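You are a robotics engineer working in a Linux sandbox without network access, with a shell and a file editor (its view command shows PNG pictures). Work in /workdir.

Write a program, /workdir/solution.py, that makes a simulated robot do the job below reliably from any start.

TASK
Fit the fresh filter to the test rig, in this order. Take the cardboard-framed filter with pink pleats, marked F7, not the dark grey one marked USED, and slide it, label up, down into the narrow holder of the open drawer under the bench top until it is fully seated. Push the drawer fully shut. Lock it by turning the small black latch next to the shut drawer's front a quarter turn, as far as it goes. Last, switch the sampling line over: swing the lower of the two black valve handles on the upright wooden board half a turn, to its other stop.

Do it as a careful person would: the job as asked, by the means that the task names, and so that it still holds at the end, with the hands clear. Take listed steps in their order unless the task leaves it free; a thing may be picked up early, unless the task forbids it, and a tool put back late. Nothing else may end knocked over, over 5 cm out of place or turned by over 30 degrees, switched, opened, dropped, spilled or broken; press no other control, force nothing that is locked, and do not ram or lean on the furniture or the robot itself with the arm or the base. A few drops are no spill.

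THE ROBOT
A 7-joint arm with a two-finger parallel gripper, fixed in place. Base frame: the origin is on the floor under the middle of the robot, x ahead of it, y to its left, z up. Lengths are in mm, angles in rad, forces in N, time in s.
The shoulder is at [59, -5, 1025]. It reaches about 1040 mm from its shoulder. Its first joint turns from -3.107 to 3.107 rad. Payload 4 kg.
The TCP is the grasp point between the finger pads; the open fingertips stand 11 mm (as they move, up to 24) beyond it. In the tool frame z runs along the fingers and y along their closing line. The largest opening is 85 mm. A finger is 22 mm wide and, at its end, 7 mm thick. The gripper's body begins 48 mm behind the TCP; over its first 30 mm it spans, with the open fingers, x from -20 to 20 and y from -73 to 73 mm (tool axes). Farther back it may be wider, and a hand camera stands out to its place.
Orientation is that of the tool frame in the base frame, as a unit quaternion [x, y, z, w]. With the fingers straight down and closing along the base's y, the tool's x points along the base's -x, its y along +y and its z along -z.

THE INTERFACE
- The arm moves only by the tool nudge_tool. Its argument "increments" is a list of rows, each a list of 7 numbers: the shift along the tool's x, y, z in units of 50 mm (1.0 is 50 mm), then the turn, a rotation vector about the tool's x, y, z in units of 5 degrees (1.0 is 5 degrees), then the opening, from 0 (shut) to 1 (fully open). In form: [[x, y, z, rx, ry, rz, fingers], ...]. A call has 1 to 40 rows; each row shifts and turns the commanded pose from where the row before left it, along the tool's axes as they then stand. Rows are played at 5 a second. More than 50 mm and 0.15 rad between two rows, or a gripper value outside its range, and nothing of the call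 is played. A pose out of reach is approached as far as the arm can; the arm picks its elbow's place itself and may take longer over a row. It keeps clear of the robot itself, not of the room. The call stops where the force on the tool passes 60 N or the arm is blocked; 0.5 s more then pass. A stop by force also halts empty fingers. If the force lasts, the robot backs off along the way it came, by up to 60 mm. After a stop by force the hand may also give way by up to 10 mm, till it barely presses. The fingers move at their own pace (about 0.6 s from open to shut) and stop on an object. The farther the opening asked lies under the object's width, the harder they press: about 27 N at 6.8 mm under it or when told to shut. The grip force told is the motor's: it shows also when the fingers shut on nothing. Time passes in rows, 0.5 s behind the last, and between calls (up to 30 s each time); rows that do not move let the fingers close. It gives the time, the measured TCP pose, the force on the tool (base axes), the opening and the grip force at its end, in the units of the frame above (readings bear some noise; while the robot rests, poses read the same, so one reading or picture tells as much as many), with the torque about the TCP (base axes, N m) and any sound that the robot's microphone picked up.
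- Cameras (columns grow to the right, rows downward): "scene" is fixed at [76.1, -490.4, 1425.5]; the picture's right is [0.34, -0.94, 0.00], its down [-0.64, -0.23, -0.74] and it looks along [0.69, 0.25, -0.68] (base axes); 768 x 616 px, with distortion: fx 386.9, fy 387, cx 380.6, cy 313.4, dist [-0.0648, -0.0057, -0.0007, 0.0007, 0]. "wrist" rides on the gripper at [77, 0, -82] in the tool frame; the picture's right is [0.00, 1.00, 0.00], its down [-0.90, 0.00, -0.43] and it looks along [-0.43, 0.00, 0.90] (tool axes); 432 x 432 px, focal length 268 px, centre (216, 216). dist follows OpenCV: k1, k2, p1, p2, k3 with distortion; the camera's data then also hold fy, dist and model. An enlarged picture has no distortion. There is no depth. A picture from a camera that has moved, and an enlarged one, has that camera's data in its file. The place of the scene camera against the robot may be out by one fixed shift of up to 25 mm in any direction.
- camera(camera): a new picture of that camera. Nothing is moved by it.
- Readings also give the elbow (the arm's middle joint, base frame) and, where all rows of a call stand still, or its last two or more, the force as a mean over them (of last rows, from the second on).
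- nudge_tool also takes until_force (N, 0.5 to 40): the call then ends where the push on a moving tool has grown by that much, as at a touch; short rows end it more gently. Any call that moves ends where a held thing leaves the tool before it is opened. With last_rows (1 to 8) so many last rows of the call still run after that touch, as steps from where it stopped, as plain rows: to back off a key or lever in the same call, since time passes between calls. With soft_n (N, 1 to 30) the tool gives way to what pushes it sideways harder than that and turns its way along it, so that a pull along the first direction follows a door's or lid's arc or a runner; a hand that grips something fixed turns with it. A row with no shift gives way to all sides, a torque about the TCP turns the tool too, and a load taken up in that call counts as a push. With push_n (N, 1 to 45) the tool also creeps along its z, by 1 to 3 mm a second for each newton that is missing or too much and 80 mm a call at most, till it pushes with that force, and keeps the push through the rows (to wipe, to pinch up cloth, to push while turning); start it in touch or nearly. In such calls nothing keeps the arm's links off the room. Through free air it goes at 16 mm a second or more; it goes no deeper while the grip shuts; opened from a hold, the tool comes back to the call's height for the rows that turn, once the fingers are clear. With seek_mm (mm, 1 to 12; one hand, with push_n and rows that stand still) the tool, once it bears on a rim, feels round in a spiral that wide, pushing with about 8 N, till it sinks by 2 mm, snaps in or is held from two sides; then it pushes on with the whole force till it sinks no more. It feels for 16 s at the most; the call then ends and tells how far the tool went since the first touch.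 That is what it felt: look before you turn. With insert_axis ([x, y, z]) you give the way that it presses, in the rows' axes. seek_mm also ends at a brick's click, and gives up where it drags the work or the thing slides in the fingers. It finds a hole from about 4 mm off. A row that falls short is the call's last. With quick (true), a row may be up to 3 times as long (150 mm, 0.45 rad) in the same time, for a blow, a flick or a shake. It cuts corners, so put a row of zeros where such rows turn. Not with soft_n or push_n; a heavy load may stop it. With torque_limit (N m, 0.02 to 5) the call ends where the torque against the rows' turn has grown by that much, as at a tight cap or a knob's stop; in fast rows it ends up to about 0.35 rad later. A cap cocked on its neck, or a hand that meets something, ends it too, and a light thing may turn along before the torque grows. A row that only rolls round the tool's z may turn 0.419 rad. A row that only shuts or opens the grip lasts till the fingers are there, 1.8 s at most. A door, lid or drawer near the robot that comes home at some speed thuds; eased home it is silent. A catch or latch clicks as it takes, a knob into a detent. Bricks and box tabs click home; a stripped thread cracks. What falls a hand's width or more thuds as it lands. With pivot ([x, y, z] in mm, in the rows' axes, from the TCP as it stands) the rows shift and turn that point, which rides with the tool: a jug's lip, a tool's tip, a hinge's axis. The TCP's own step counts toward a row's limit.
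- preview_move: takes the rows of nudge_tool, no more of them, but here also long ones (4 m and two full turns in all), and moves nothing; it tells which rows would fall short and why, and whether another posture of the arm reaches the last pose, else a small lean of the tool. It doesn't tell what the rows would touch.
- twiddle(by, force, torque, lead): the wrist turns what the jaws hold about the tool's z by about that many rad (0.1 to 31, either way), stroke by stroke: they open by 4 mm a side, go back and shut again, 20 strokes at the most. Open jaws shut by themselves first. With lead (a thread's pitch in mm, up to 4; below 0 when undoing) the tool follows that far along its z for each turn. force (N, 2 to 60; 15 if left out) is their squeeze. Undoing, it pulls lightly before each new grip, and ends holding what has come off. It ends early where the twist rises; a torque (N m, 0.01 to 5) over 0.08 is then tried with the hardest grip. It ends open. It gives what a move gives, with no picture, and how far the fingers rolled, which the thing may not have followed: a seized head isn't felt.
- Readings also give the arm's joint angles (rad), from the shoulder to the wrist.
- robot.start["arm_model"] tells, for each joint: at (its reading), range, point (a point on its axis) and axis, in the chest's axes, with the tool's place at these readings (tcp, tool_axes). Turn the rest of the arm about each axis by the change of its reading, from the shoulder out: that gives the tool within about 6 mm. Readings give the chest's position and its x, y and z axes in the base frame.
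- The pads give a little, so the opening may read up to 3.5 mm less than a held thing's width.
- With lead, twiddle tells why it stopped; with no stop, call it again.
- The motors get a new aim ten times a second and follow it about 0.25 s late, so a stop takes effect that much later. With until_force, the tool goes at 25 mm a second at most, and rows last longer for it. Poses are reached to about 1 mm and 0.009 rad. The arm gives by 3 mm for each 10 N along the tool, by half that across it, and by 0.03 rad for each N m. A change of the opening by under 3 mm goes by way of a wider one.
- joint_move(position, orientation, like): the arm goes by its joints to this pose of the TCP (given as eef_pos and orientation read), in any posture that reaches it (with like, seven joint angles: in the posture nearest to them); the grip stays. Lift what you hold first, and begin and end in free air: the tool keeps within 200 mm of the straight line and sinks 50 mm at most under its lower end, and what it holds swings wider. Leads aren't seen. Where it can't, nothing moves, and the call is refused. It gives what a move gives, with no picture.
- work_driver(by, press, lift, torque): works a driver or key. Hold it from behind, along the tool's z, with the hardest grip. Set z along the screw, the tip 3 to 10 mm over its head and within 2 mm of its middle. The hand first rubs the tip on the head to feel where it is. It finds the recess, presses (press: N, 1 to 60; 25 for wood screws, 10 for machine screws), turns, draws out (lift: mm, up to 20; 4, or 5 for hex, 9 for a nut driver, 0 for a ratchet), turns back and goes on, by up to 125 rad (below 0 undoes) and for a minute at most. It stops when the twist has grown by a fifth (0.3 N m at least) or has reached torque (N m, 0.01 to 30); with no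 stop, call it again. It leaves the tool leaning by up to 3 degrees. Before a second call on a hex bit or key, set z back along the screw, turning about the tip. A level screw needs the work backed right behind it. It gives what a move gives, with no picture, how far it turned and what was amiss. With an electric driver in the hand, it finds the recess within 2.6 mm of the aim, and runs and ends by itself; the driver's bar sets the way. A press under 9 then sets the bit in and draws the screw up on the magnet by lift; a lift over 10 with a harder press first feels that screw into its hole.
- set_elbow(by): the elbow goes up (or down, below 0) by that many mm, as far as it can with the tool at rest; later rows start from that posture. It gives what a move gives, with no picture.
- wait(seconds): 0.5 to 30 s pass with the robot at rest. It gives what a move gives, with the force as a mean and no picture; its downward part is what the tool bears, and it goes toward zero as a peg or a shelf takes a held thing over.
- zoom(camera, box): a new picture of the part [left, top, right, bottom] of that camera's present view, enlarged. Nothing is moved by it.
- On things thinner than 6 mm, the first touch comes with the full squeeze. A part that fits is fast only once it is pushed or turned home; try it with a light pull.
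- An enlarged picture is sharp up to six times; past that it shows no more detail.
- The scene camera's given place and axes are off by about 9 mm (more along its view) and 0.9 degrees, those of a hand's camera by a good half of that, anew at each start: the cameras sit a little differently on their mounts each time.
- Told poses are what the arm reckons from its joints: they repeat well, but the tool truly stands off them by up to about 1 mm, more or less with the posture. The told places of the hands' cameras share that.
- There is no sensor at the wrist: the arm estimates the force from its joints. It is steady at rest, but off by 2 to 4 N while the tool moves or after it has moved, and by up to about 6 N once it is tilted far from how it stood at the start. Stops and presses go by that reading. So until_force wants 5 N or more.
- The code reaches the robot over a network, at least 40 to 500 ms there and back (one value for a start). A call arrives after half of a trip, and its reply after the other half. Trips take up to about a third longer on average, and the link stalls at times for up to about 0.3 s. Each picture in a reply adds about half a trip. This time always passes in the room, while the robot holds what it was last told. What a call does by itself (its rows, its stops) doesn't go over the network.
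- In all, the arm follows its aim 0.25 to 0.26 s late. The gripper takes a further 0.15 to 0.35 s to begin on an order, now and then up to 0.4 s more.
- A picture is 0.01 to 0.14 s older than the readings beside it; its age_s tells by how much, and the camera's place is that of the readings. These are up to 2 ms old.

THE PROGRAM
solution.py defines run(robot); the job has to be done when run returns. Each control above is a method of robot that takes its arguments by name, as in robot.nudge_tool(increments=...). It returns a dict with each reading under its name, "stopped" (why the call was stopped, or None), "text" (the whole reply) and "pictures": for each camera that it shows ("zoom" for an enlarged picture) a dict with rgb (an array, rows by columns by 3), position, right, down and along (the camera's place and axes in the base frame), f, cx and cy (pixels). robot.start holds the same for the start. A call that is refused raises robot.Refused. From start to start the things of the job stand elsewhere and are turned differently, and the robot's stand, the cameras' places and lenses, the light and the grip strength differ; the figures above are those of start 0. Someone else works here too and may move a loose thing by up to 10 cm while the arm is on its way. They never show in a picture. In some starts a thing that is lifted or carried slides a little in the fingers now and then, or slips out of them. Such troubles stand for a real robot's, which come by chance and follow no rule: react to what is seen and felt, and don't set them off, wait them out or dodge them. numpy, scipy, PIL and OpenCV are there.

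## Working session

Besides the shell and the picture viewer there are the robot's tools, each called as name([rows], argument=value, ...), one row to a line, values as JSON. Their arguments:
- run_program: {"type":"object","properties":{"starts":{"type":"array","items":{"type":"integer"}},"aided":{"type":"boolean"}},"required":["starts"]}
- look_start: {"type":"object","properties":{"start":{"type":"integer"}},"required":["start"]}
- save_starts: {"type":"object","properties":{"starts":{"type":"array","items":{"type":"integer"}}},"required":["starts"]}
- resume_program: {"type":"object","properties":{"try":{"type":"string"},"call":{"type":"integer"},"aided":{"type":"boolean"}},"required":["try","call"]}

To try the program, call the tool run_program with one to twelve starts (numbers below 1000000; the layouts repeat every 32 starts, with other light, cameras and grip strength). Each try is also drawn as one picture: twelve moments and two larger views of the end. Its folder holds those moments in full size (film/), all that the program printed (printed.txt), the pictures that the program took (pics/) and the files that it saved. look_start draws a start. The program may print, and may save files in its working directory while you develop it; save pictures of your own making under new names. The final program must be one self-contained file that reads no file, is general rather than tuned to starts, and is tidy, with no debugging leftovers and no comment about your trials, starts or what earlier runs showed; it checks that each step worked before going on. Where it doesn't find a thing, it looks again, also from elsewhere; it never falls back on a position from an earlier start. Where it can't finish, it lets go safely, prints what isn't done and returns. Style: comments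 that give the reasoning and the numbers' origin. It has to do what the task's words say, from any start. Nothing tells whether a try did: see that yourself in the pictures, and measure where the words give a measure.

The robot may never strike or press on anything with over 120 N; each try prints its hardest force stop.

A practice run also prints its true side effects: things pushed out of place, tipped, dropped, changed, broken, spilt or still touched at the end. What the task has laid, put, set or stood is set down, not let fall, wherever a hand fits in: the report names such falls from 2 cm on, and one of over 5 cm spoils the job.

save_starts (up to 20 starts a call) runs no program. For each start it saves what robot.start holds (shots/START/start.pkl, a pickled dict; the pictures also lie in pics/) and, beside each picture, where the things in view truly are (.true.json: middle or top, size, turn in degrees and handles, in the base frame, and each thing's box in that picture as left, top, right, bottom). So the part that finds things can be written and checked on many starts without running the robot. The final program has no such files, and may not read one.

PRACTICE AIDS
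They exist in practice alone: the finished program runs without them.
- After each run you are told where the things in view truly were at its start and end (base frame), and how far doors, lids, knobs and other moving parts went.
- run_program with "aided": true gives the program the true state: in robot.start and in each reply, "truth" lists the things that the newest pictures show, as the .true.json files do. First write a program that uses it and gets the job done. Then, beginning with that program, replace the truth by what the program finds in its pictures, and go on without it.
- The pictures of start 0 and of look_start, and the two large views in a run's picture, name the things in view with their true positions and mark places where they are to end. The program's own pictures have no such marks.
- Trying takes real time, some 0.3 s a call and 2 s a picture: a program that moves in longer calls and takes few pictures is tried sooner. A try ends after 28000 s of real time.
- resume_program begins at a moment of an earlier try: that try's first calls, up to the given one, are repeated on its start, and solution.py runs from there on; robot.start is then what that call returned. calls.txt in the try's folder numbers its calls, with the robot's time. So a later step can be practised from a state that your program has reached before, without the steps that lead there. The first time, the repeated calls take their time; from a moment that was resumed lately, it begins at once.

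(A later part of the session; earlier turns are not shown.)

View /workdir/pics/m.png

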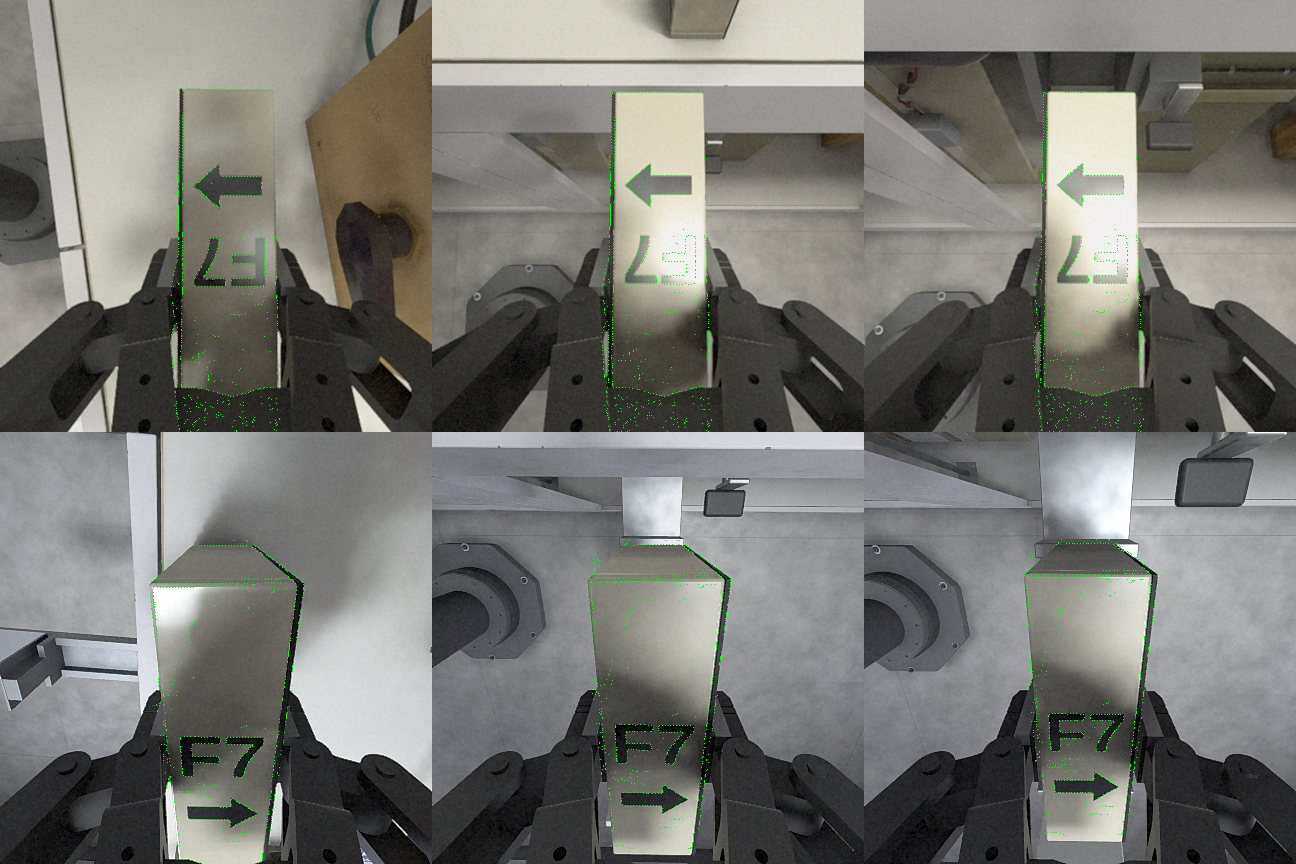

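```bash
cd /workdir && ls && wc -l src/*.py && cat build.sh && cat src/a_geom.py src/b_rig.py
```

```text
__pycache__
ba0.py
ba1.pkl
ba1.py
ba2.py
build.sh
dev.py
devlib.py
e1.py
e2.py
e3.py
e4.py
e5.py
ed.py
hand1.py
k1.py
k2.py
kin0.py
lib0.py
mont.py
pics
runs
shots
solution.py
src
start0
t1.py
t10.py
t11.py
t12.py
t13.py
t14.py
t15.py
t16.py
t17.py
t18.py
t19.py
t2.py
t20.py
t21.py
t22.py
t23.py
t24.py
t25.py
t3.py
t4.py
t5.py
t6.py
t7.py
t8.py
t9.py
tab.py
trace_dev.txt
tri.py
truth.py
  137 src/a_geom.py
   46 src/b_rig.py
   54 src/c_kin.py
  210 src/d_vis.py
  209 src/e_arm.py
  201 src/f_see.py
  133 src/g_plan.py
  317 src/h_job.py
 1307 total
#!/bin/bash
cd /workdir; if [ "$1" = dev ]; then cat src/*.py trace_dev.txt > solution.py; else cat src/*.py > solution.py; fi; python3 -m py_compile solution.py
import itertools
from collections import namedtuple
from contextlib import suppress
from functools import partial

import cv2
import numpy as np
from scipy.ndimage import map_coordinates, maximum_filter
from scipy.optimize import least_squares
from scipy.spatial import KDTree
from scipy.spatial.transform import Rotation

X, Y, Z = np.eye(3)


class Trouble(Exception):
    """A step can't be done, or didn't work."""


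# ---------------------------------------------------------------- geometry
# Poses are 4x4 matrices, lengths mm.

def unit(v):
    return np.asarray(v, float) / np.linalg.norm(v)


def pose(p=(0, 0, 0), turn=(0, 0, 0)):
    """A place, and a turn given as a rotation vector or matrix."""
    T = np.eye(4)
    turn = np.asarray(turn, float)
    T[:3, :3] = turn if turn.ndim == 2 else Rotation.from_rotvec(turn).as_matrix()
    T[:3, 3] = p
    return T


def aim(p, z, x):
    """The pose at p with its z along z and its x as near as may be to x."""
    z = unit(z)
    x = unit(x - z * np.dot(x, z))
    return pose(p, np.column_stack([x, np.cross(z, x), z]))


def inv(T):
    return np.linalg.inv(T)


def apply(T, points):
    return np.asarray(points, float) @ T[:3, :3].T + T[:3, 3]


def rotvec(T):
    return Rotation.from_matrix(T[..., :3, :3]).as_rotvec()


def shifted(T, by):
    return pose(by) @ T


def turned(T, about, turn):
    return pose(about, turn) @ pose(-np.asarray(about, float)) @ T


def apart(A, B):
    """How far two poses differ, in mm; a turn counts as it moves a point 60 mm out, a filter's end."""
    return np.linalg.norm((A - B)[:3, 3]) + 60 * np.linalg.norm(rotvec(inv(A) @ B))


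def between(A, B, step, angle):
    """Evenly spaced poses on the straight way from A (left out) to B."""
    shift, turn = B[:3, 3] - A[:3, 3], rotvec(inv(A) @ B)
    n = int(np.ceil(max(np.linalg.norm(shift) / step, np.linalg.norm(turn) / angle, 1e-6)))
    return [shifted(A @ pose(turn=turn * k / n), shift * k / n) for k in range(1, n + 1)]


def filled(course, step, angle):
    return [course[0]] + [T for A, B in zip(course, course[1:]) for T in between(A, B, step, angle)]


Box = namedtuple("Box", "pose half")


def box(x0, x1, y0, y1, z0, z1):
    low, high = np.array([x0, y0, z0], float), np.array([x1, y1, z1], float)
    return Box(pose((low + high) / 2), (high - low) / 2)


def outline(y, *corners):
    """An upright polygon with these corners (x, z), as boxes that are just lines."""
    points = np.insert(np.array(corners, float), 1, y, axis=1)
    return [Box(aim((a + b) / 2, b - a, Y), np.linalg.norm(b - a) / 2 * Z)
            for a, b in zip(points, np.roll(points, 1, axis=0))]


def moved(T, boxes):
    return [Box(T @ b.pose, b.half) for b in boxes]


def distance_to(boxes, points):
    """Signed distance from each point to the nearest box."""
    best = np.full(points.shape[:-1], np.inf)
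    for b in boxes:
        d = np.abs(apply(inv(b.pose), points)) - b.half
        best = np.minimum(best, np.linalg.norm(np.maximum(d, 0), axis=-1) + np.minimum(d.max(-1), 0))
    return best


def beads(a, b, radius, spacing=None):
    """Spheres (x, y, z, radius) strung from a to b."""
    n = int(np.ceil(np.linalg.norm(np.subtract(b, a)) / (spacing or radius))) + 1
    return [(*p, radius) for p in np.linspace(a, b, n)]


def hand_spheres(opening):
    """The hand in the tool frame, as measured in enlarged pictures of it."""
    out = beads((0, 0, -100), (0, 0, -250), 39, 25)          # body and wrist
    out += beads((0, -25, -85), (0, 25, -85), 20, 50)        # palm
    out += [(78, 0, -92, 20), (50, 0, -103, 11)]             # camera and its bracket
    out += beads((57, -30, -143), (57, 30, -143), 20)        # housing behind the camera
    for y in (-5, 5):
        out += beads((-39, y, -102), (-39, y, -84), 15, 18)  # box on the far side
    # Each finger is a four-bar linkage whose 57 mm inner link swings as it shuts.
    swing = np.arcsin((opening / 2 - 6.7) / 57.1)
    drive = 0.678 - swing
    joint = np.array([opening / 2 + 6.5, -81 + 57.1 * np.cos(swing)])
    heel = joint + (19, -7)
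    knuckle = np.array([30.6, -87]) + 31.7 * np.array([np.cos(drive - 0.12), np.sin(drive - 0.12)])
    links = [(joint, joint + (0, 41), 5), ((13.2, -81), joint, 13), (joint, heel, 7),
             (heel, knuckle, 7), ((45, -85), knuckle, 3)]
    for (a, b, x), sx, sy in itertools.product(links, (-1, 1), (-1, 1)):
        out += beads((sx * x, sy * a[0], a[1]), (sx * x, sy * b[0], b[1]), 7, 11)
    return np.array(out)


def fingertip(opening):
    """How far the fingertips stand beyond the TCP: 11 mm open, 23 to 24 shut."""
    return np.sqrt(57.1 ** 2 - (opening / 2 - 6.7) ** 2) - 33.5


# ---------------------------------------------------------------- the rig
# The rig is one rigid piece of furniture. Its frame: origin on the floor under the latch's
# pivot, x to the right along the bench, y into the bench, z up. The sizes of its parts were
# measured from pictures; where it stands before the robot is found anew each time.

BENCH_TOP = 900.0
BENCH = [box(-1005, 787, -3.4, 557, 820.5, 898.9),                                      # top and apron
         box(-397, -223.5, -3.6, 13.5, 0, 821), box(693.5, 787, -3.6, 13.5, 0, 821),    # legs
         box(-223.5, 693, -2.6, 9.7, 0, 98.3)]                                          # sill
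BOARD = box(-381.7, -203.1, 191.4, 191.6, 899.8, 1134.1)
# The drawer, pulled right out.
TRAVEL = 390.0
FRONT_Y = -387.6
FRONT = box(-120.4, -21.8, FRONT_Y, -378, 682, 815.8)
PULL = box(-81, -71, -429, -387, 709, 789)
HOLDER = [box(-98.6, -33.4, -378, 49, 687.7, 694),                                      # tray
          box(-98.8, -88.2, -180.5, -54.2, 694, 707.4), box(-44, -33.4, -180.5, -54.2, 694, 707.4),  # rails
          box(-99, -33.2, -54.3, -45.9, 694, 735.9), box(-98.7, -33.5, -188.9, -180.8, 694, 736),    # ends
          box(-80.4, -51.8, -196.8, -180.7, 694, 793), box(-98.8, -33.5, -201.9, -198.9, 694, 793.3)]  # post, plate
LANDMARKS = BENCH + [BOARD, FRONT] + HOLDER
# A filter's frame: origin in its middle, x along it, y against the label's arrow, z to the label.
FILTER = box(-60, 60, -18, 18, -50, 50)
FILTER_PARTS = [box(-60, 60, -18, -16.7, -50, 50),                                      # black gasket
                box(-60, 60, -16.7, 18, -50, -44), box(-60, 60, -16.7, 18, -44, 44), box(-60, 60, -16.7, 18, 44, 50)]
SEAT = pose((-66.1, -117.5, 744.5), Z * np.pi / 2)
# Both handles turn about the rig's y through their centre, from 0 (as their parts are given) to `stop`.
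# The fingers pinch them `width` apart, pointing `dip` rad down, and come in by the offsets of `way_in`.
Handle = namedtuple("Handle", "name centre parts stop width dip way_in")
LATCH = Handle("latch", np.array([0, -14, 750.0]),
               [box(-17.6, 17.6, -24, -4, 745.3, 754.7), box(-8, 8, -2, -0.5, 742, 792.5)],  # knob, tongue
               -np.pi / 2, 10, 0, [(0, -75, 0), (0, -35, 0)])
# The valve is only 72 mm over the bench, so the hand dips a little and comes in from above.
VALVE = Handle("valve", np.array([-288, 166, 972.0]),
               outline(166, (-311, 972), (-291, 985), (-242, 980), (-242, 964), (-291, 959)),
               np.pi, 26, 0.08, [(0, -36, 70), (0, -30, 0)])
# What the arm keeps clear of: the bench, the counter to its left, the apparatus at the back,
# the wall, the board and its upper valve.
ROOM = [box(-1100, 790, -3, 600, 815, 900), box(-1100, -223, -3, 600, 0, 815), box(-223, 790, 15, 600, 0, 815),
        box(-2500, -985, -235, 600, 0, 1100), box(-2500, 790, 215, 600, 900, 1210),
        box(-2500, 2500, 550, 700, 0, 2500), box(-382, -203, 191, 250, 900, 1137), box(-333, -256, 158, 191, 1077, 1101)]
CONTROLS = [box(-20, 20, -24, 15, 742, 795), box(-312, -240, 158, 191, 959, 985)]
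ANY_FILTER = box(-560, 480, -5, 210, 900, 1000)  # wherever one may stand on the bench
DRAWER = HOLDER + [FRONT, PULL]
# The robot's own stand, mast and head, in the base frame.
STAND = [box(-100, 160, -140, 230, 0, 745), box(-90, -25, 110, 215, 740, 1500), box(-90, 35, 70, 215, 1500, 1600)]
```

```bash
cd /workdir && cat src/c_kin.py src/d_vis.py
```

```text
# ---------------------------------------------------------------- the arm's model

class Model:
    """The arm's kinematics in the base frame, for many postures (rows of q) at once."""

    def __init__(self, start):
        m = start["arm_model"]
        chest = pose(start["chest position"], np.array(start["chest axes"]).T)
        self.zero = np.array(m["at"])
        self.low, self.high = np.array(m["range"]).T
        self.points = apply(chest, m["point"])
        self.axes = np.array([unit(chest[:3, :3] @ a) for a in m["axis"]])
        self.tool = chest @ pose(m["tcp"], Rotation.from_matrix(np.array(m["tool_axes"]).T).as_matrix())

    def forward(self, q):
        """The tool's poses, and a point and the axis of each joint."""
        T = np.tile(np.eye(4), (len(q), 1, 1))
        points, axes = [], []
        for i, (p, a) in enumerate(zip(self.points, self.axes)):
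            points.append(T[:, :3, :3] @ p + T[:, :3, 3])
            axes.append(T[:, :3, :3] @ a)
            K = np.cross(np.eye(3), a)
            by = (q[:, i] - self.zero[i])[:, None, None]
            step = np.tile(np.eye(4), (len(q), 1, 1))
            step[:, :3, :3] += np.sin(by) * K + (1 - np.cos(by)) * (K @ K)
            step[:, :3, 3] = p - step[:, :3, :3] @ p
            T = T @ step
        return T @ self.tool, np.stack(points, 1), np.stack(axes, 1)

    def solve(self, goal, q, rounds):
        """Least-motion steps towards the goal, which is also how the robot plays rows.
        Gives the postures and which of them got there."""
        for k in range(rounds + 1):
            T, points, axes = self.forward(q)
            # 300 mm weigh as much as a radian: about the lever from the wrist to the TCP.
            miss = np.hstack([(goal[:3, 3] - T[:, :3, 3]) / 300, rotvec(goal @ inv(T))])
            there = np.linalg.norm(miss, axis=1) < 2e-3
            if there.all() or k == rounds:
                return q, there
            Jt = np.concatenate([np.cross(axes, T[:, None, :3, 3] - points) / 300, axes], 2)
            dq = (Jt @ np.linalg.solve(Jt.transpose(0, 2, 1) @ Jt + 1e-3 * np.eye(6), miss[..., None]))[..., 0]
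            q = np.clip(q + dq / np.maximum(1, np.abs(dq).max(1, keepdims=True) / 0.5), self.low, self.high)

    def links(self, q):
        """Centres of spheres (radius LINK) along the upper arm, forearm and wrist."""
        T, points, _ = self.forward(q)
        ends = [points[:, 1], points[:, 3], points[:, 5], (T @ [0, 0, -260, 1])[:, :3]]
        runs = [np.linspace(a, b, n, axis=1)[:, 1:] for a, b, n in zip(ends, ends[1:], (10, 8, 2))]
        return T, np.concatenate(runs, 1)


LINK = 52


# ---------------------------------------------------------------- pictures

class View:
    """A picture without distortion, and its camera's told pose in the base frame."""

    def __init__(self, picture, on_hand, blockers):
        self.K = np.array([[picture["f"], 0, picture["cx"]],
                           [0, picture.get("fy", picture["f"]), picture["cy"]], [0, 0, 1]])
        rgb = np.ascontiguousarray(picture["rgb"], np.uint8)
        usable = np.full(rgb.shape[:2], 255, np.uint8)
        if picture.get("dist") is not None:
            rgb, usable = (cv2.undistort(a, self.K, np.array(picture["dist"], float)) for a in (rgb, usable))
        axes = np.column_stack([picture["right"], picture["down"], picture["along"]])
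        self.told = pose(picture["position"], Rotation.from_matrix(axes).as_matrix())
        self.on_hand = on_hand
        self.rgb = rgb.astype(np.float32)
        # Blank out the robot's own parts (spheres), so that their outlines match nothing.
        centres = apply(inv(self.told), blockers[:, :3])
        for c, radius in zip(centres, blockers[:, 3]):
            if c[2] > radius + 5:
                ring = c + radius * BALL
                cv2.fillConvexPoly(usable, cv2.convexHull(self.pixels(ring).astype(np.int32)), 0)
        self.usable = cv2.erode(usable, np.ones((5, 5), np.uint8), borderValue=0) == 255
        # The root evens out contrast between the lit bench top and the shade under it.
        smooth = cv2.GaussianBlur(16 * np.sqrt(self.rgb), (0, 0), 0.8)
        self.gx, self.gy = (cv2.Sobel(smooth, cv2.CV_32F, *d, scale=1 / 8) for d in ((1, 0), (0, 1)))

    def pixels(self, points):
        """Pixels of points given in the camera's frame (pixel centres at whole numbers)."""
        return (points @ self.K.T)[..., :2] / np.maximum(points[..., 2:], 1e-3) - 0.5

    def sees(self, px):
        h, w = self.usable.shape
        col, row = np.rint(np.clip(px, -1, 9999)).astype(int).T
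        return (self.usable[row.clip(0, h - 1), col.clip(0, w - 1)] & (col >= 0) & (col < w) & (row >= 0) & (row < h)).T


BALL = np.array([unit(d) for d in itertools.product((-1, 0, 1), repeat=3) if any(d)])


def sample(image, px):
    flat = px.reshape(-1, 2)
    out = np.stack([map_coordinates(image[..., c], flat.T[::-1], order=1, mode="nearest") for c in range(3)], -1)
    return out.reshape(*px.shape[:-1], 3)


def box_edges(boxes, spacing):
    """Points along all edges of the boxes, and the stretch of edge (a vector) that each stands for."""
    points, directions = [], []
    for b, k, s, t in itertools.product(boxes, range(3), (-1, 1), (-1, 1)):
        n = max(1, int(round(2 * b.half[k] / spacing)))
        local = np.zeros((n, 3))
        local[:, k], local[:, k - 1], local[:, k - 2] = (2 * np.arange(n) + 1) / n - 1, s, t
        points.append(apply(b.pose, local * b.half))
        directions.append(np.tile(b.pose[:3, k] * 2 * b.half[k] / n, (n, 1)))
    return np.vstack(points), np.vstack(directions)


def unhidden(points, eye, boxes):
    """Which points can be seen from the eye. The boxes are shrunk so as not to hide their own near edges."""
    free = np.ones(len(points), bool)
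    for b in boxes:
        to_box = inv(b.pose)
        start = apply(to_box, eye)
        ray = apply(to_box, points) - start + 1e-9
        core = np.maximum(b.half - 0.4, 0)
        t0, t1 = (-core - start) / ray, (core - start) / ray
        enter, leave = np.minimum(t0, t1).max(1), np.maximum(t0, t1).min(1)
        free &= (enter > leave) | (enter > 0.9999) | (leave < 0)
    return free


def project_edges(view, camera, points, directions):
    """Pixels and unit normals in the picture of edge points, and which lie in it."""
    local = apply(inv(camera), points)
    px = view.pixels(local)
    along = view.pixels(local + 0.1 * directions @ camera[:3, :3]) - px
    normal = along[..., ::-1] * (-1, 1) / (np.linalg.norm(along, axis=-1, keepdims=True) + 1e-9)
    return px, normal, (local[..., 2] > 30) & view.sees(px)


def shown_edges(view, camera, boxes, hiders=(), gap=3):
    """The boxes' edge points that the camera has in view, thinned to lie `gap` pixels apart."""
    points, directions = box_edges(boxes, 2)
    px, _, shown = project_edges(view, camera, points, directions)
    shown &= unhidden(points, camera[:3, 3], boxes + list(hiders))
    length = np.linalg.norm(view.pixels(apply(inv(camera), points + directions)) - px, axis=1) * shown
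    keep = np.diff(np.floor(np.cumsum(length) / gap), prepend=0) > 0
    return points[keep], directions[keep] * np.maximum(1, gap / length[keep, None])


def edges_on(view, camera, body):
    """The sharp edges that the picture shows on a box about the origin, as points and directions."""
    gx, gy = view.gx.mean(2), view.gy.mean(2)
    slope = np.hypot(gx, gy)
    sharp = slope - cv2.GaussianBlur(slope, (0, 0), 3) > 1  # shadows and glare have soft borders
    thin = cv2.Canny((10 * gx).astype(np.int16), (10 * gy).astype(np.int16), 15, 30, L2gradient=True)
    rows, cols = np.nonzero(thin * sharp)
    normal = np.column_stack([gx[rows, cols], gy[rows, cols]]) / slope[rows, cols, None]
    px = np.column_stack([cols, rows]).astype(float)
    offset, found = find_edges(view, px, normal, 1)
    px += offset[:, None] * normal
    rays, nearby = (np.column_stack([p + 0.5, np.ones(len(p))]) @ inv(view.K).T @ camera[:3, :3].T
                    for p in (px, px + 3 * normal[:, ::-1] * (1, -1)))
    eye = camera[:3, 3]
    enter, leave = np.sort([(side * (body.half + 0.7) - eye) / rays for side in (-1, 1)], axis=0)
    # Depth is ill told on a face seen at under 15 degrees, but well along the box's own edges.
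    steep = np.abs(rays[np.arange(len(rays)), enter.argmax(1)]) > 0.26 * np.linalg.norm(rays, axis=1)
    rims = apply(inv(camera), shown_edges(view, camera, [body], gap=1)[0])
    off, nearest = KDTree(view.pixels(rims)).query(px)
    depth = np.where(off < 5, rims[nearest, 2], enter.max(1) + 0.7)[:, None]
    keep = np.flatnonzero(found & (enter.max(1) < leave.min(1)) & (steep | (off < 5)))[::3]
    return (eye + depth * rays)[keep], (depth * (nearby - rays))[keep]


def find_edges(view, px, normal, reach):
    """How far along its normal the picture's edge lies from each pixel, and whether there is one."""
    offsets = np.arange(-reach - 1, reach + 1.1, 0.5)
    tangent = normal[:, ::-1] * (1, -1)
    grid = (px[:, None, None] + offsets[:, None, None] * normal[:, None, None]
            + np.array([-1.5, 0, 1.5])[:, None] * tangent[:, None, None])
    gx, gy = sample(view.gx, grid).mean(2), sample(view.gy, grid).mean(2)
    across, along = (np.sqrt(((gx * d[:, None, :1] + gy * d[:, None, 1:]) ** 2).mean(2)) for d in (normal, tangent))
    before, at, after = across[:, :-2], across[:, 1:-1], across[:, 2:]
    # An edge: a peak of the slope, above the grain, that runs within 27 degrees of the model's.
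    peak = (at >= before) & (at > after) & (at > 1.5) & (at > 2 * along[:, 1:-1])
    merit = peak * np.sqrt(at) * np.exp(-(offsets[1:-1] / reach) ** 2)
    pick = np.arange(len(px)), merit.argmax(1)
    fine = 0.25 * (before[pick] - after[pick]) / np.minimum(before[pick] - 2 * at[pick] + after[pick], -1e-6)
    return offsets[1:-1][pick[1]] + fine, peak[pick]


BINS = 12  # edge directions, 15 degrees apart


def edge_maps(view, slack):
    """For each direction, how well an edge runs within `slack` pixels. The local mean is taken off,
    so that cables and other clutter, which have edges everywhere, count for nothing."""
    maps = []
    for angle in np.arange(BINS) * np.pi / BINS:
        c, s = float(np.cos(angle)), float(np.sin(angle))
        across, along = (np.sqrt((g * g).mean(2)) for g in (view.gx * c + view.gy * s, view.gy * c - view.gx * s))
        edge = np.tanh(np.maximum(across - 3 * along - 0.5, 0) / 2) * view.usable
        edge = cv2.dilate(edge, cv2.getStructuringElement(cv2.MORPH_ELLIPSE, (2 * slack - 1, 2 * slack - 1)))
        edge = cv2.GaussianBlur(edge, (0, 0), slack / 2)
        maps.append((edge - cv2.blur(edge, (10 * slack + 11,) * 2)) * view.usable)
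    return np.pad(maps, ((0, 0), (1, 1), (1, 1)))


def matches(view, maps, cameras, points, directions):
    """For each pose of the camera, how many pixels of the model's edges fall on edges of the picture.
    `directions` are as long as the stretch that each point stands for."""
    out, cameras = [], cameras.reshape(-1, 4, 4)
    for some in np.array_split(cameras, len(cameras) * len(points) // 200000 + 1):
        turn, eye = some[:, :3, :3], some[:, None, :3, 3]
        local = (points - eye) @ turn
        px = view.pixels(local)
        along = view.pixels(local + 0.1 * directions @ turn) - px
        bins = np.rint(np.arctan2(-along[..., 0], along[..., 1]) * BINS / np.pi).astype(int) % BINS
        col, row = (np.rint(px[..., k].clip(-1, maps.shape[2 - k] - 2)).astype(int) + 1 for k in (0, 1))
        worth = maps[bins, row, col] * 10 * np.hypot(along[..., 0], along[..., 1]) * (local[..., 2] > 30)
        out.append(worth.sum(1))
    return np.concatenate(out)


def on_floor(xs, ys, yaws, z=0.0):
    """Upright poses on a grid, as an array [x, y, yaw, 4, 4]."""
    x, y, yaw = np.meshgrid(xs, ys, yaws, indexing="ij")
    T = np.tile(np.eye(4), (*x.shape, 1, 1))
    T[..., 0, 0], T[..., 0, 1], T[..., 1, 0], T[..., 1, 1] = np.cos(yaw), -np.sin(yaw), np.sin(yaw), np.cos(yaw)
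    T[..., 0, 3], T[..., 1, 3], T[..., 2, 3] = x, y, z
    return T


def peaks(score, poses, cells, count):
    """The best poses of a grid that are so many cells from any better one, each with its score."""
    score = score.reshape(poses.shape[:3])
    tops = score == maximum_filter(score, 2 * np.array(cells) + 1, mode=("nearest", "nearest", "wrap"))
    order = np.argsort(-score[tops])[:count]
    return list(zip(poses[tops][order], score[tops][order]))


Sight = namedtuple("Sight", "view camera points directions")  # camera(unknowns) is its pose in the points' frame


def fit(sights, spread, reaches, start=None):
    """The unknowns, `spread` about zero beforehand, that lay the model's edges on those of the pictures:
    robust Gauss-Newton, looking for edges within ever fewer pixels.
    Also gives, for each sight, how many edge points were in view and the share that found an edge."""
    spread = np.array(spread, float)
    x = np.zeros(len(spread)) if start is None else np.array(start, float)
    for reach in reaches:
        slopes, misses, tally = [], [], []
        for s in sights:
            px, normal, inside = project_edges(s.view, s.camera(x), s.points, s.directions)
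            points, px, normal = s.points[inside], px[inside], normal[inside]
            miss, found = find_edges(s.view, px, normal, reach)
            moves = [s.view.pixels(apply(inv(s.camera(x + d)), points)) - px for d in np.diag(spread / 100)]
            slopes.append(100 * (np.array(moves) * normal).sum(2).T[found])
            misses.append(miss[found])
            tally.append((len(points), (found & (np.abs(miss) < 1.2)).sum() / max(1, len(points))))
        J, miss, step = np.vstack(slopes), np.concatenate(misses), np.zeros(len(x))
        for _ in range(4):
            # Neighbours on one edge err together, so a point counts as good to 3 pixels only.
            weight = 1 / (1 + ((miss - J @ step) / (0.35 * reach)) ** 2) ** 2 / 3 ** 2
            step = np.linalg.solve(J.T * weight @ J + np.eye(len(x)), J.T * weight @ miss - x / spread)
        x = x + step * spread
    return x, np.array(tally)
```

```bash
cd /workdir && cat src/e_arm.py src/g_plan.py
```

```text
# ---------------------------------------------------------------- moving

class Arm:
    """Plans and makes moves. Poses are given in the rig's frame, `self.rig` in the base frame."""

    def __init__(self, robot):
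        self.robot = robot
        self.model = Model(robot.start)
        self.rig = np.eye(4)
        self.random = np.random.default_rng(0)
        self.grip = 85.0  # the opening last asked for
        self.note(robot.start)

    def note(self, reply):
        self.reply = reply
        self.q = np.array(reply["joint angles"])
        self.in_base = pose(reply["eef_pos"], Rotation.from_quat(reply["orientation"]).as_matrix())
        self.opening = reply["opening"]
        return reply

    @property
    def tool(self):
        return inv(self.rig) @ self.in_base

    @property
    def force(self):
        return self.rig[:3, :3].T @ self.reply["contact_force"]

    def clearance(self, q, boxes, hand=None):
        """The least gap of each posture's links (and hand) to the boxes and to the robot itself."""
        T, links = self.model.links(q)
        boxes = moved(self.rig, boxes) + STAND
        gap = distance_to(boxes, links).min(1) - LINK
        # The hand as two balls against the upper arm and the column under the shoulder.
        balls = (T @ np.array([[0, 0, -10, 1], [15, 0, -110, 1]]).T)[:, :3].transpose(0, 2, 1)
        column = np.broadcast_to(self.model.points[0] + np.outer([-100, 0, 100], Z), (len(q), 3, 3))
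        own = np.concatenate([links[:, :7], column], 1)
        gap = np.minimum(gap, np.linalg.norm(balls[:, :, None] - own[:, None], axis=-1).min((1, 2)) - LINK - 85)
        return gap if hand is None else np.minimum(gap, hand_gap(T, hand, boxes))

    def postures(self, course, boxes, seeds=None):
        """Postures from which the tool can follow the course of poses, best first, with their costs."""
        model = self.model
        if seeds is None:
            # Around the present posture and anywhere, but with the upper arm leaning forward.
            low = np.where(np.arange(7) == 1, -0.3, model.low)
            seeds = np.vstack([self.q, self.q + self.random.normal(0, 0.5, (23, 7)),
                               self.random.uniform(low, model.high, (120, 7))])
        q, there = model.solve(self.rig @ course[0], seeds, 40)
        q = first = q[there]
        cost = np.abs(q - self.q).max(1) + 0.3 * np.abs(q - self.q).sum(1)
        worst = np.zeros(len(q))
        for T in filled(course, 40, 0.2):
            if not len(q):
                break
            before = q
            q, there = model.solve(self.rig @ T, q, 6)
            slack = np.minimum(q - model.low, model.high - q).min(1)
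            gap = self.clearance(q, boxes)
            # Shun joint stops, a stretched elbow or straight wrist (joints race there), and near things.
            worst = np.maximum(worst, 25 * np.maximum(0.3 - slack, 0) + 10 * np.maximum(0.5 - q[:, 3], 0)
                               + 10 * np.maximum(0.3 - np.abs(q[:, 5]), 0) + 0.1 * np.maximum(60 - gap, 0))
            keep = there & (slack > 0.06) & (gap > 15) & (np.abs(q - before).max(1) < 0.6)
            q, first, cost, worst = q[keep], first[keep], cost[keep], worst[keep]
        order = np.argsort(cost + worst)
        return (cost + worst)[order], first[order]

    def within_reach(self, course):
        """A quick test: the wrist, 310 mm behind the TCP, stays 265 to 728 mm from the shoulder."""
        wrists = (self.rig @ np.array(course) @ [0, 0, -310, 1])[:, :3]
        spans = np.linalg.norm(wrists - self.model.points[1], axis=1)
        return 265 < spans.min() and spans.max() < 728

    def choose(self, options, boxes, tries=8):
        """The best of the options (cost, course, ...), and the postures that suit it; or None."""
        best, lowest = None, np.inf
        for option in sorted(options, key=lambda option: option[0]):
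            if option[0] + 1.5 > lowest or (best and tries <= 0):
                break
            tries -= 1
            costs, postures = self.postures(option[1], boxes)
            if len(costs) and option[0] + costs[0] < lowest:
                best, lowest = (option, postures), option[0] + costs[0]
        return best

    def route(self, goal, boxes):
        """Postures on a free way to the goal: straight if possible, else by two random trees."""
        hand = hand_spheres(self.opening)
        ends = np.array([self.q, goal])
        places, gaps = self.model.forward(ends)[0][:, :3, 3], self.clearance(ends, boxes, hand)

        def free(a, b):
            # 30 mm of room, except close to an end that has less.
            steps = np.linspace(a, b, int(np.abs(b - a).sum() / 0.06) + 2)
            gone = np.linalg.norm(self.model.forward(steps)[0][:, None, :3, 3] - places, axis=2)
            return (self.clearance(steps, boxes, hand) > np.minimum(30, (gaps - 3 + 0.1 * gone).min(1))).all()

        trees = [[[self.q]], [[goal]]]  # each node is the chain of postures from its root
        way = [self.q, goal] if free(self.q, goal) else None
        for k in range(1000):
            if way:
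                break
            grow, other = trees[k % 2], trees[1 - k % 2]
            target = self.q + (goal - self.q) * self.random.uniform(size=7) + self.random.normal(0, 0.3 + k / 400, 7)
            target = np.clip(target, self.model.low + 0.15, self.model.high - 0.15)
            chain = min(grow, key=lambda c: np.linalg.norm(c[-1] - target))
            new = chain[-1] + (target - chain[-1]) * min(1, 0.7 / np.linalg.norm(target - chain[-1]))
            if free(chain[-1], new):
                grow.append(chain + [new])
                meet = min(other, key=lambda c: np.linalg.norm(c[-1] - new))
                if free(new, meet[-1]):
                    way = (chain + [new] + meet[::-1])[::-1 if k % 2 else 1]
        if not way:
            return None
        short, at = [way[0]], 0
        while at < len(way) - 1:
            at = next(k for k in range(len(way) - 1, at, -1) if k == at + 1 or free(way[at], way[k]))
            short.append(way[at])
        return short

    def hops(self, a, b):
        """Split a joint move until the tool's way is nearly straight: then the robot takes it as it is."""
        p = self.model.forward(np.linspace(a, b, 9))[0][:, :3, 3]
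        bulge = np.linalg.norm(p - np.linspace(p[0], p[-1], 9), axis=1).max()
        if bulge < 50 and p[:, 2].min() > p[[0, -1], 2].min() - 25:
            return [b]
        return self.hops(a, (a + b) / 2) + self.hops((a + b) / 2, b)

    def travel(self, way, goal):
        """Go by the joints through these postures; the last is for the tool's pose `goal`."""
        stops = [q for a, b in zip(way, way[1:]) for q in self.hops(a, b)]
        for q in stops:
            T = self.rig @ goal if q is stops[-1] else self.model.forward(q[None])[0][0]
            self.note(self.robot.joint_move(position=T[:3, 3].tolist(), like=q.tolist(),
                                            orientation=Rotation.from_matrix(T[:3, :3]).as_quat().tolist()))
            if self.reply["stopped"]:
                raise Trouble("the arm was stopped on its way: " + self.reply["stopped"])

    def go(self, options, boxes, passed=()):
        """Travel to the start of the best of the options, in a posture that suits its whole course, and give
        that option; None if there is none. The course may touch the `passed` boxes, the way there may not."""
        for _ in range(5):
            best = self.choose(options, boxes)
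            if best is None:
                return None
            option, postures = best
            way = next(filter(None, (self.route(q, boxes + list(passed)) for q in postures[:2])), None)
            if way:
                with suppress(self.robot.Refused):
                    self.travel(way, option[1][0])
                    return option
            options = [other for other in options if other is not option]
        return None

    def move(self, *course, step=30.0, angle=0.12, rest=0, **options):
        """Straight moves through the poses, `step` mm a row at most. Tells why it was stopped, if it was."""
        rows, at = [], self.tool
        for goal in course:
            for T in between(at, goal, step, angle):
                by = inv(at) @ T
                rows.append([*(by[:3, 3] / 50), *(rotvec(by) / np.radians(5)), self.grip / 85])
                at = T
        rows += [[0] * 6 + [self.grip / 85]] * rest
        for k in range(0, len(rows), 40):
            self.note(self.robot.nudge_tool(increments=np.array(rows[k:k + 40], float).tolist(), **options))
            if self.reply["stopped"]:
                return self.reply["stopped"]
        return None

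    def glide(self, *course, **options):
        """A move that should meet nothing."""
        stopped = self.move(*course, **options)
        if stopped or apart(self.tool, course[-1]) > 8:
            raise Trouble("a move didn't get there: " + (stopped or "it is out of reach"))

    def fingers(self, opening):
        if opening != self.grip:
            self.grip = float(opening)
            self.move(rest=2)

    def look(self, camera="wrist", reply=None, holding=False):
        """A picture, with the robot's own parts blanked out; but what is held is in front of the fingers."""
        reply = reply or self.robot.camera(camera=camera)
        hand = hand_spheres(self.opening)
        parts = np.column_stack([apply(self.in_base, hand[:, :3]), hand[:, 3]])
        if camera == "wrist":
            parts = parts[(hand[:, 0] < 30) & (not holding)]
        else:
            links = self.model.links(self.q[None])[1][0]
            parts = np.vstack([parts, np.column_stack([links, np.full(len(links), LINK)])])
        return View(reply["pictures"][camera], camera == "wrist", parts)


def hand_gap(poses, spheres, boxes):
    """The least gap to the boxes of the spheres, carried by the tool, at each of its poses."""
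    poses = np.asarray(poses)
    centres = spheres[:, :3] @ poses[:, :3, :3].transpose(0, 2, 1) + poses[:, None, :3, 3]
    return (distance_to(boxes, centres) - spheres[:, 3]).min(1)


EYE = pose((77, 0, -82), np.array([[0, 1, 0], [-0.9029, 0, -0.4299], [-0.4299, 0, 0.9029]]).T)


def looking(eye, target, up):
    """The tool's pose that puts the wrist camera at the eye, aimed at the target."""
    along = np.subtract(target, eye)
    return aim(eye, along, np.cross(along, up)) @ inv(EYE)


# ---------------------------------------------------------------- ways to do the steps
# Each function lists the ways that keep the hand clear, as (cost, course of tool poses, ...).

STRADDLE = 52.0  # opening round the 36 mm filter: 8 mm to spare a side
FILTER_SPHERES = np.array([(x, y, z, 9) for x in np.linspace(-51, 51, 9) for y in (-9, 9) for z in (-41, -14, 14, 41)])


def crowding(gap):
    """The cost of passing things closely."""
    return 0.3 * max(0.0, 16 - gap)


def viewpoints(arm, target, distances, heights, boxes, room, askew=0.0):
    """Ways to look at the target from before the bench, `heights` degrees above it, with the camera rolled
    any way. `askew` is the cost of a roll that puts the fingers beside the target, not under or over it."""
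    hand, ways = hand_spheres(85), []
    for far, height, side, roll in itertools.product(distances, heights, range(-75, 76, 25), range(0, 360, 45)):
        eye = np.array(target) + far * (pose(turn=Z * np.radians(side)) @ pose(turn=-X * np.radians(height)))[:3, :3] @ -Y
        T = looking(eye, target, Z) @ EYE @ pose(turn=Z * np.radians(roll)) @ inv(EYE)
        if arm.within_reach([T]) and hand_gap([T], hand, boxes)[0] > room:
            # The first of the distances and heights are the best; a short way there counts too.
            ways.append((abs(far - distances[0]) / 80 + abs(height - heights[0]) / 20 + abs(side) / 50
                         + askew * (roll % 180 > 0) + 0.5 * np.linalg.norm(rotvec(inv(arm.tool) @ T)), [T]))
    return ways


def grips():
    """Tool poses in the filter's frame, with costs. Only its 36 mm side fits the fingers, so the
    freedom is where along the top they take it, and how far they slant in the filter's plane."""
    for slant, along, facing in itertools.product(range(-75, 76, 15), range(-45, 46, 15), (1, -1)):
        back = np.array([np.sin(np.radians(slant)), 0, np.cos(np.radians(slant))])
        grip = aim((along, 0, 34), -back, facing * X)  # the 37 mm pads lie wholly on the frame
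        # The camera should look well down on the label, to see the filter slide.
        blind = max(0, 110 - (grip @ EYE)[2, 3]) / 20
        if slant * along >= 0:
            yield abs(slant) / 15 + (along / 22) ** 2 + blind, grip


def insertion(grip, seat):
    """Tool poses that bring the filter down: over the post, beside it (12 mm off), over the end walls, home."""
    return [shifted(seat, by) @ grip for by in ((0, 12, 175), (0, 12, 55), (0, 0, 52), (0, 0, 0))]


def swing(A, B, long_way):
    """Upright poses of the filter from A to B (both left out), turning either way round."""
    angle = rotvec(inv(A) @ B)[2]
    angle -= long_way * np.copysign(2 * np.pi, angle)
    return [shifted(A @ pose(turn=Z * angle * k), (B - A)[:3, 3] * k) for k in (0.25, 0.5, 0.75)], abs(angle)


def pickups(arm, at, others, cost, grip):
    """Ways to take the filter standing at `at`: ready, astride, shut, lifted. Where the hand can't stand
    in the filter's plane, the far finger first tips it a little; it would only topple at 20 degrees."""
    hand = hand_spheres(STRADDLE)
    for lean in np.radians((0, 8, -8, 14, -14)):
        tipped = at @ turned(np.eye(4), (0, -18 * np.sign(lean), -50), X * lean)
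        shut = tipped @ grip
        astride = pose((at @ grip)[:3, 3], shut[:3, :3])
        course = [astride @ pose((0, 0, -90)), astride, shut, shifted(shut, 20 * Z)]
        if arm.within_reach(course):
            gap = hand_gap(filled(course, 15, 1), hand, ROOM + CONTROLS + others).min()
            if gap > 4:
                yield cost + 14 * abs(lean) + crowding(gap), course


def carries(arm, lifted, grip, goal, others):
    """Ways from the lifted filter to the filter's pose `goal`, which is clear of the bench's things:
    straight out to the bench's edge, low or else over the other filter, and turning only there."""
    held = lifted @ inv(grip)
    load = np.vstack([hand_spheres(36), np.column_stack([apply(inv(grip), FILTER_SPHERES[:, :3]), FILTER_SPHERES[:, 3]])])
    upright = aim(held[:3, 3], Z, held[:3, 0])
    for rise, aside, long_way in itertools.product((0, 110), (0, 60, -60), (0, 1)):
        out = shifted(upright, (aside, -40 - upright[1, 3], rise))
        above = shifted(goal, (out - goal)[2, 3] * Z)
        turn, angle = swing(out, above, long_way)
        course = [T @ grip for T in [shifted(held, rise * Z), out, *turn, above]]
        if angle < 4.5 and arm.within_reach(course):
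            gap = hand_gap(filled([lifted] + course, 15, 0.15), load, ROOM + CONTROLS + others).min()
            if gap > 3:
                yield rise / 60 + abs(aside) / 60 + 0.3 * angle + crowding(gap), course


def filter_ways(arm, at, others):
    """Ways to take the filter and seat it with one grip: (cost, whole course, grip)."""
    hand, ways = hand_spheres(STRADDLE), []
    for cost, grip in grips():
        taken = sorted(pickups(arm, at, others, cost, grip), key=lambda way: way[0])[:2]
        for seat in (SEAT, SEAT @ pose(turn=Z * np.pi)) if taken else ():
            down = insertion(grip, seat)
            gap = hand_gap(filled(down, 15, 1), hand, ROOM + DRAWER + others).min()
            if gap > 6 and arm.within_reach(down):
                ways += [(c + crowding(gap), course, grip, seat) for c, course in taken]
    return [(cost + more, course + carry + insertion(grip, seat), grip)
            for cost, course, grip, seat in sorted(ways, key=lambda way: way[0])[:24]
            for more, carry in sorted(carries(arm, course[-1], grip, seat, others), key=lambda way: way[0])[:2]]


def push_ways(arm, slid):
    """Ways to push the drawer home from `slid` mm in, with the shut fingertips on its front beside the pull.
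    The hand may start steep, when the front is close to the robot, and flatten towards the apron."""
    hand = hand_spheres(0)
    tips = np.array([(x, y, fingertip(0)) for x in (-10, 10) for y in (-7, 7)])
    ways = []
    for first, last, yaw, side in itertools.product((30, 45, 60, 75), (30, 45), (0, 20, -20, 40), (1, -1)):
        poses = []
        for k in np.linspace(0, 1, 5):
            pitch = np.radians(first + k * (last - first))
            T = pose(turn=-Z * np.radians(yaw)) @ aim((0, 0, 0), (0, np.cos(pitch), -np.sin(pitch)), side * Z)
            ends = apply(T, tips)
            leading = ends[ends[:, 1] > ends[:, 1].max() - 0.1].mean(0)
            poses.append(shifted(T, (-103 if yaw > 0 else -46, FRONT_Y + slid + k * (TRAVEL - slid), 800) - leading))
        course = [shifted(poses[0], (0, -25, 60)), shifted(poses[0], -25 * Y), *poses, shifted(poses[-1], -90 * Y)]
        gap = min(hand_gap(course, hand, ROOM + CONTROLS).min(),
                  hand_gap([poses[0], shifted(poses[-1], (slid - TRAVEL) * Y)], hand, moved(pose(slid * Y), [PULL])).min())
        if first >= last and gap > 4 and arm.within_reach(course):
            ways.append(((first - last) / 20 + abs(yaw) / 20 + crowding(gap + 4), course))
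    return ways


def twist_ways(arm, handle, start, end, boxes):
    """Ways to pinch a flat handle on its axis and turn it from `start` to `end` rad.
    The hand may slant in the plane of the pads."""
    hand, ways, centre = hand_spheres(handle.width + 14), [], handle.centre
    for side, slant in itertools.product((1, -1), (0, 12, -12, 24, -24)):
        # The fingertips reach 7 mm past the handle's middle.
        T = aim(centre, Y, side * X) @ pose(turn=Y * np.radians(slant)) @ pose((0, 0, 7 - fingertip(handle.width)))
        arc = [turned(turned(T, centre, Y * a), centre, -X * handle.dip) for a in np.linspace(start, end, 13)]
        course = [shifted(arc[0], by) for by in handle.way_in] + arc + [shifted(arc[-1], by) for by in handle.way_in[::-1]]
        gap = hand_gap(filled(course, 20, 0.3), hand, boxes).min()
        if gap > 4 and arm.within_reach(course):
            ways.append((abs(slant) / 6 + crowding(gap), course))
    return ways
```

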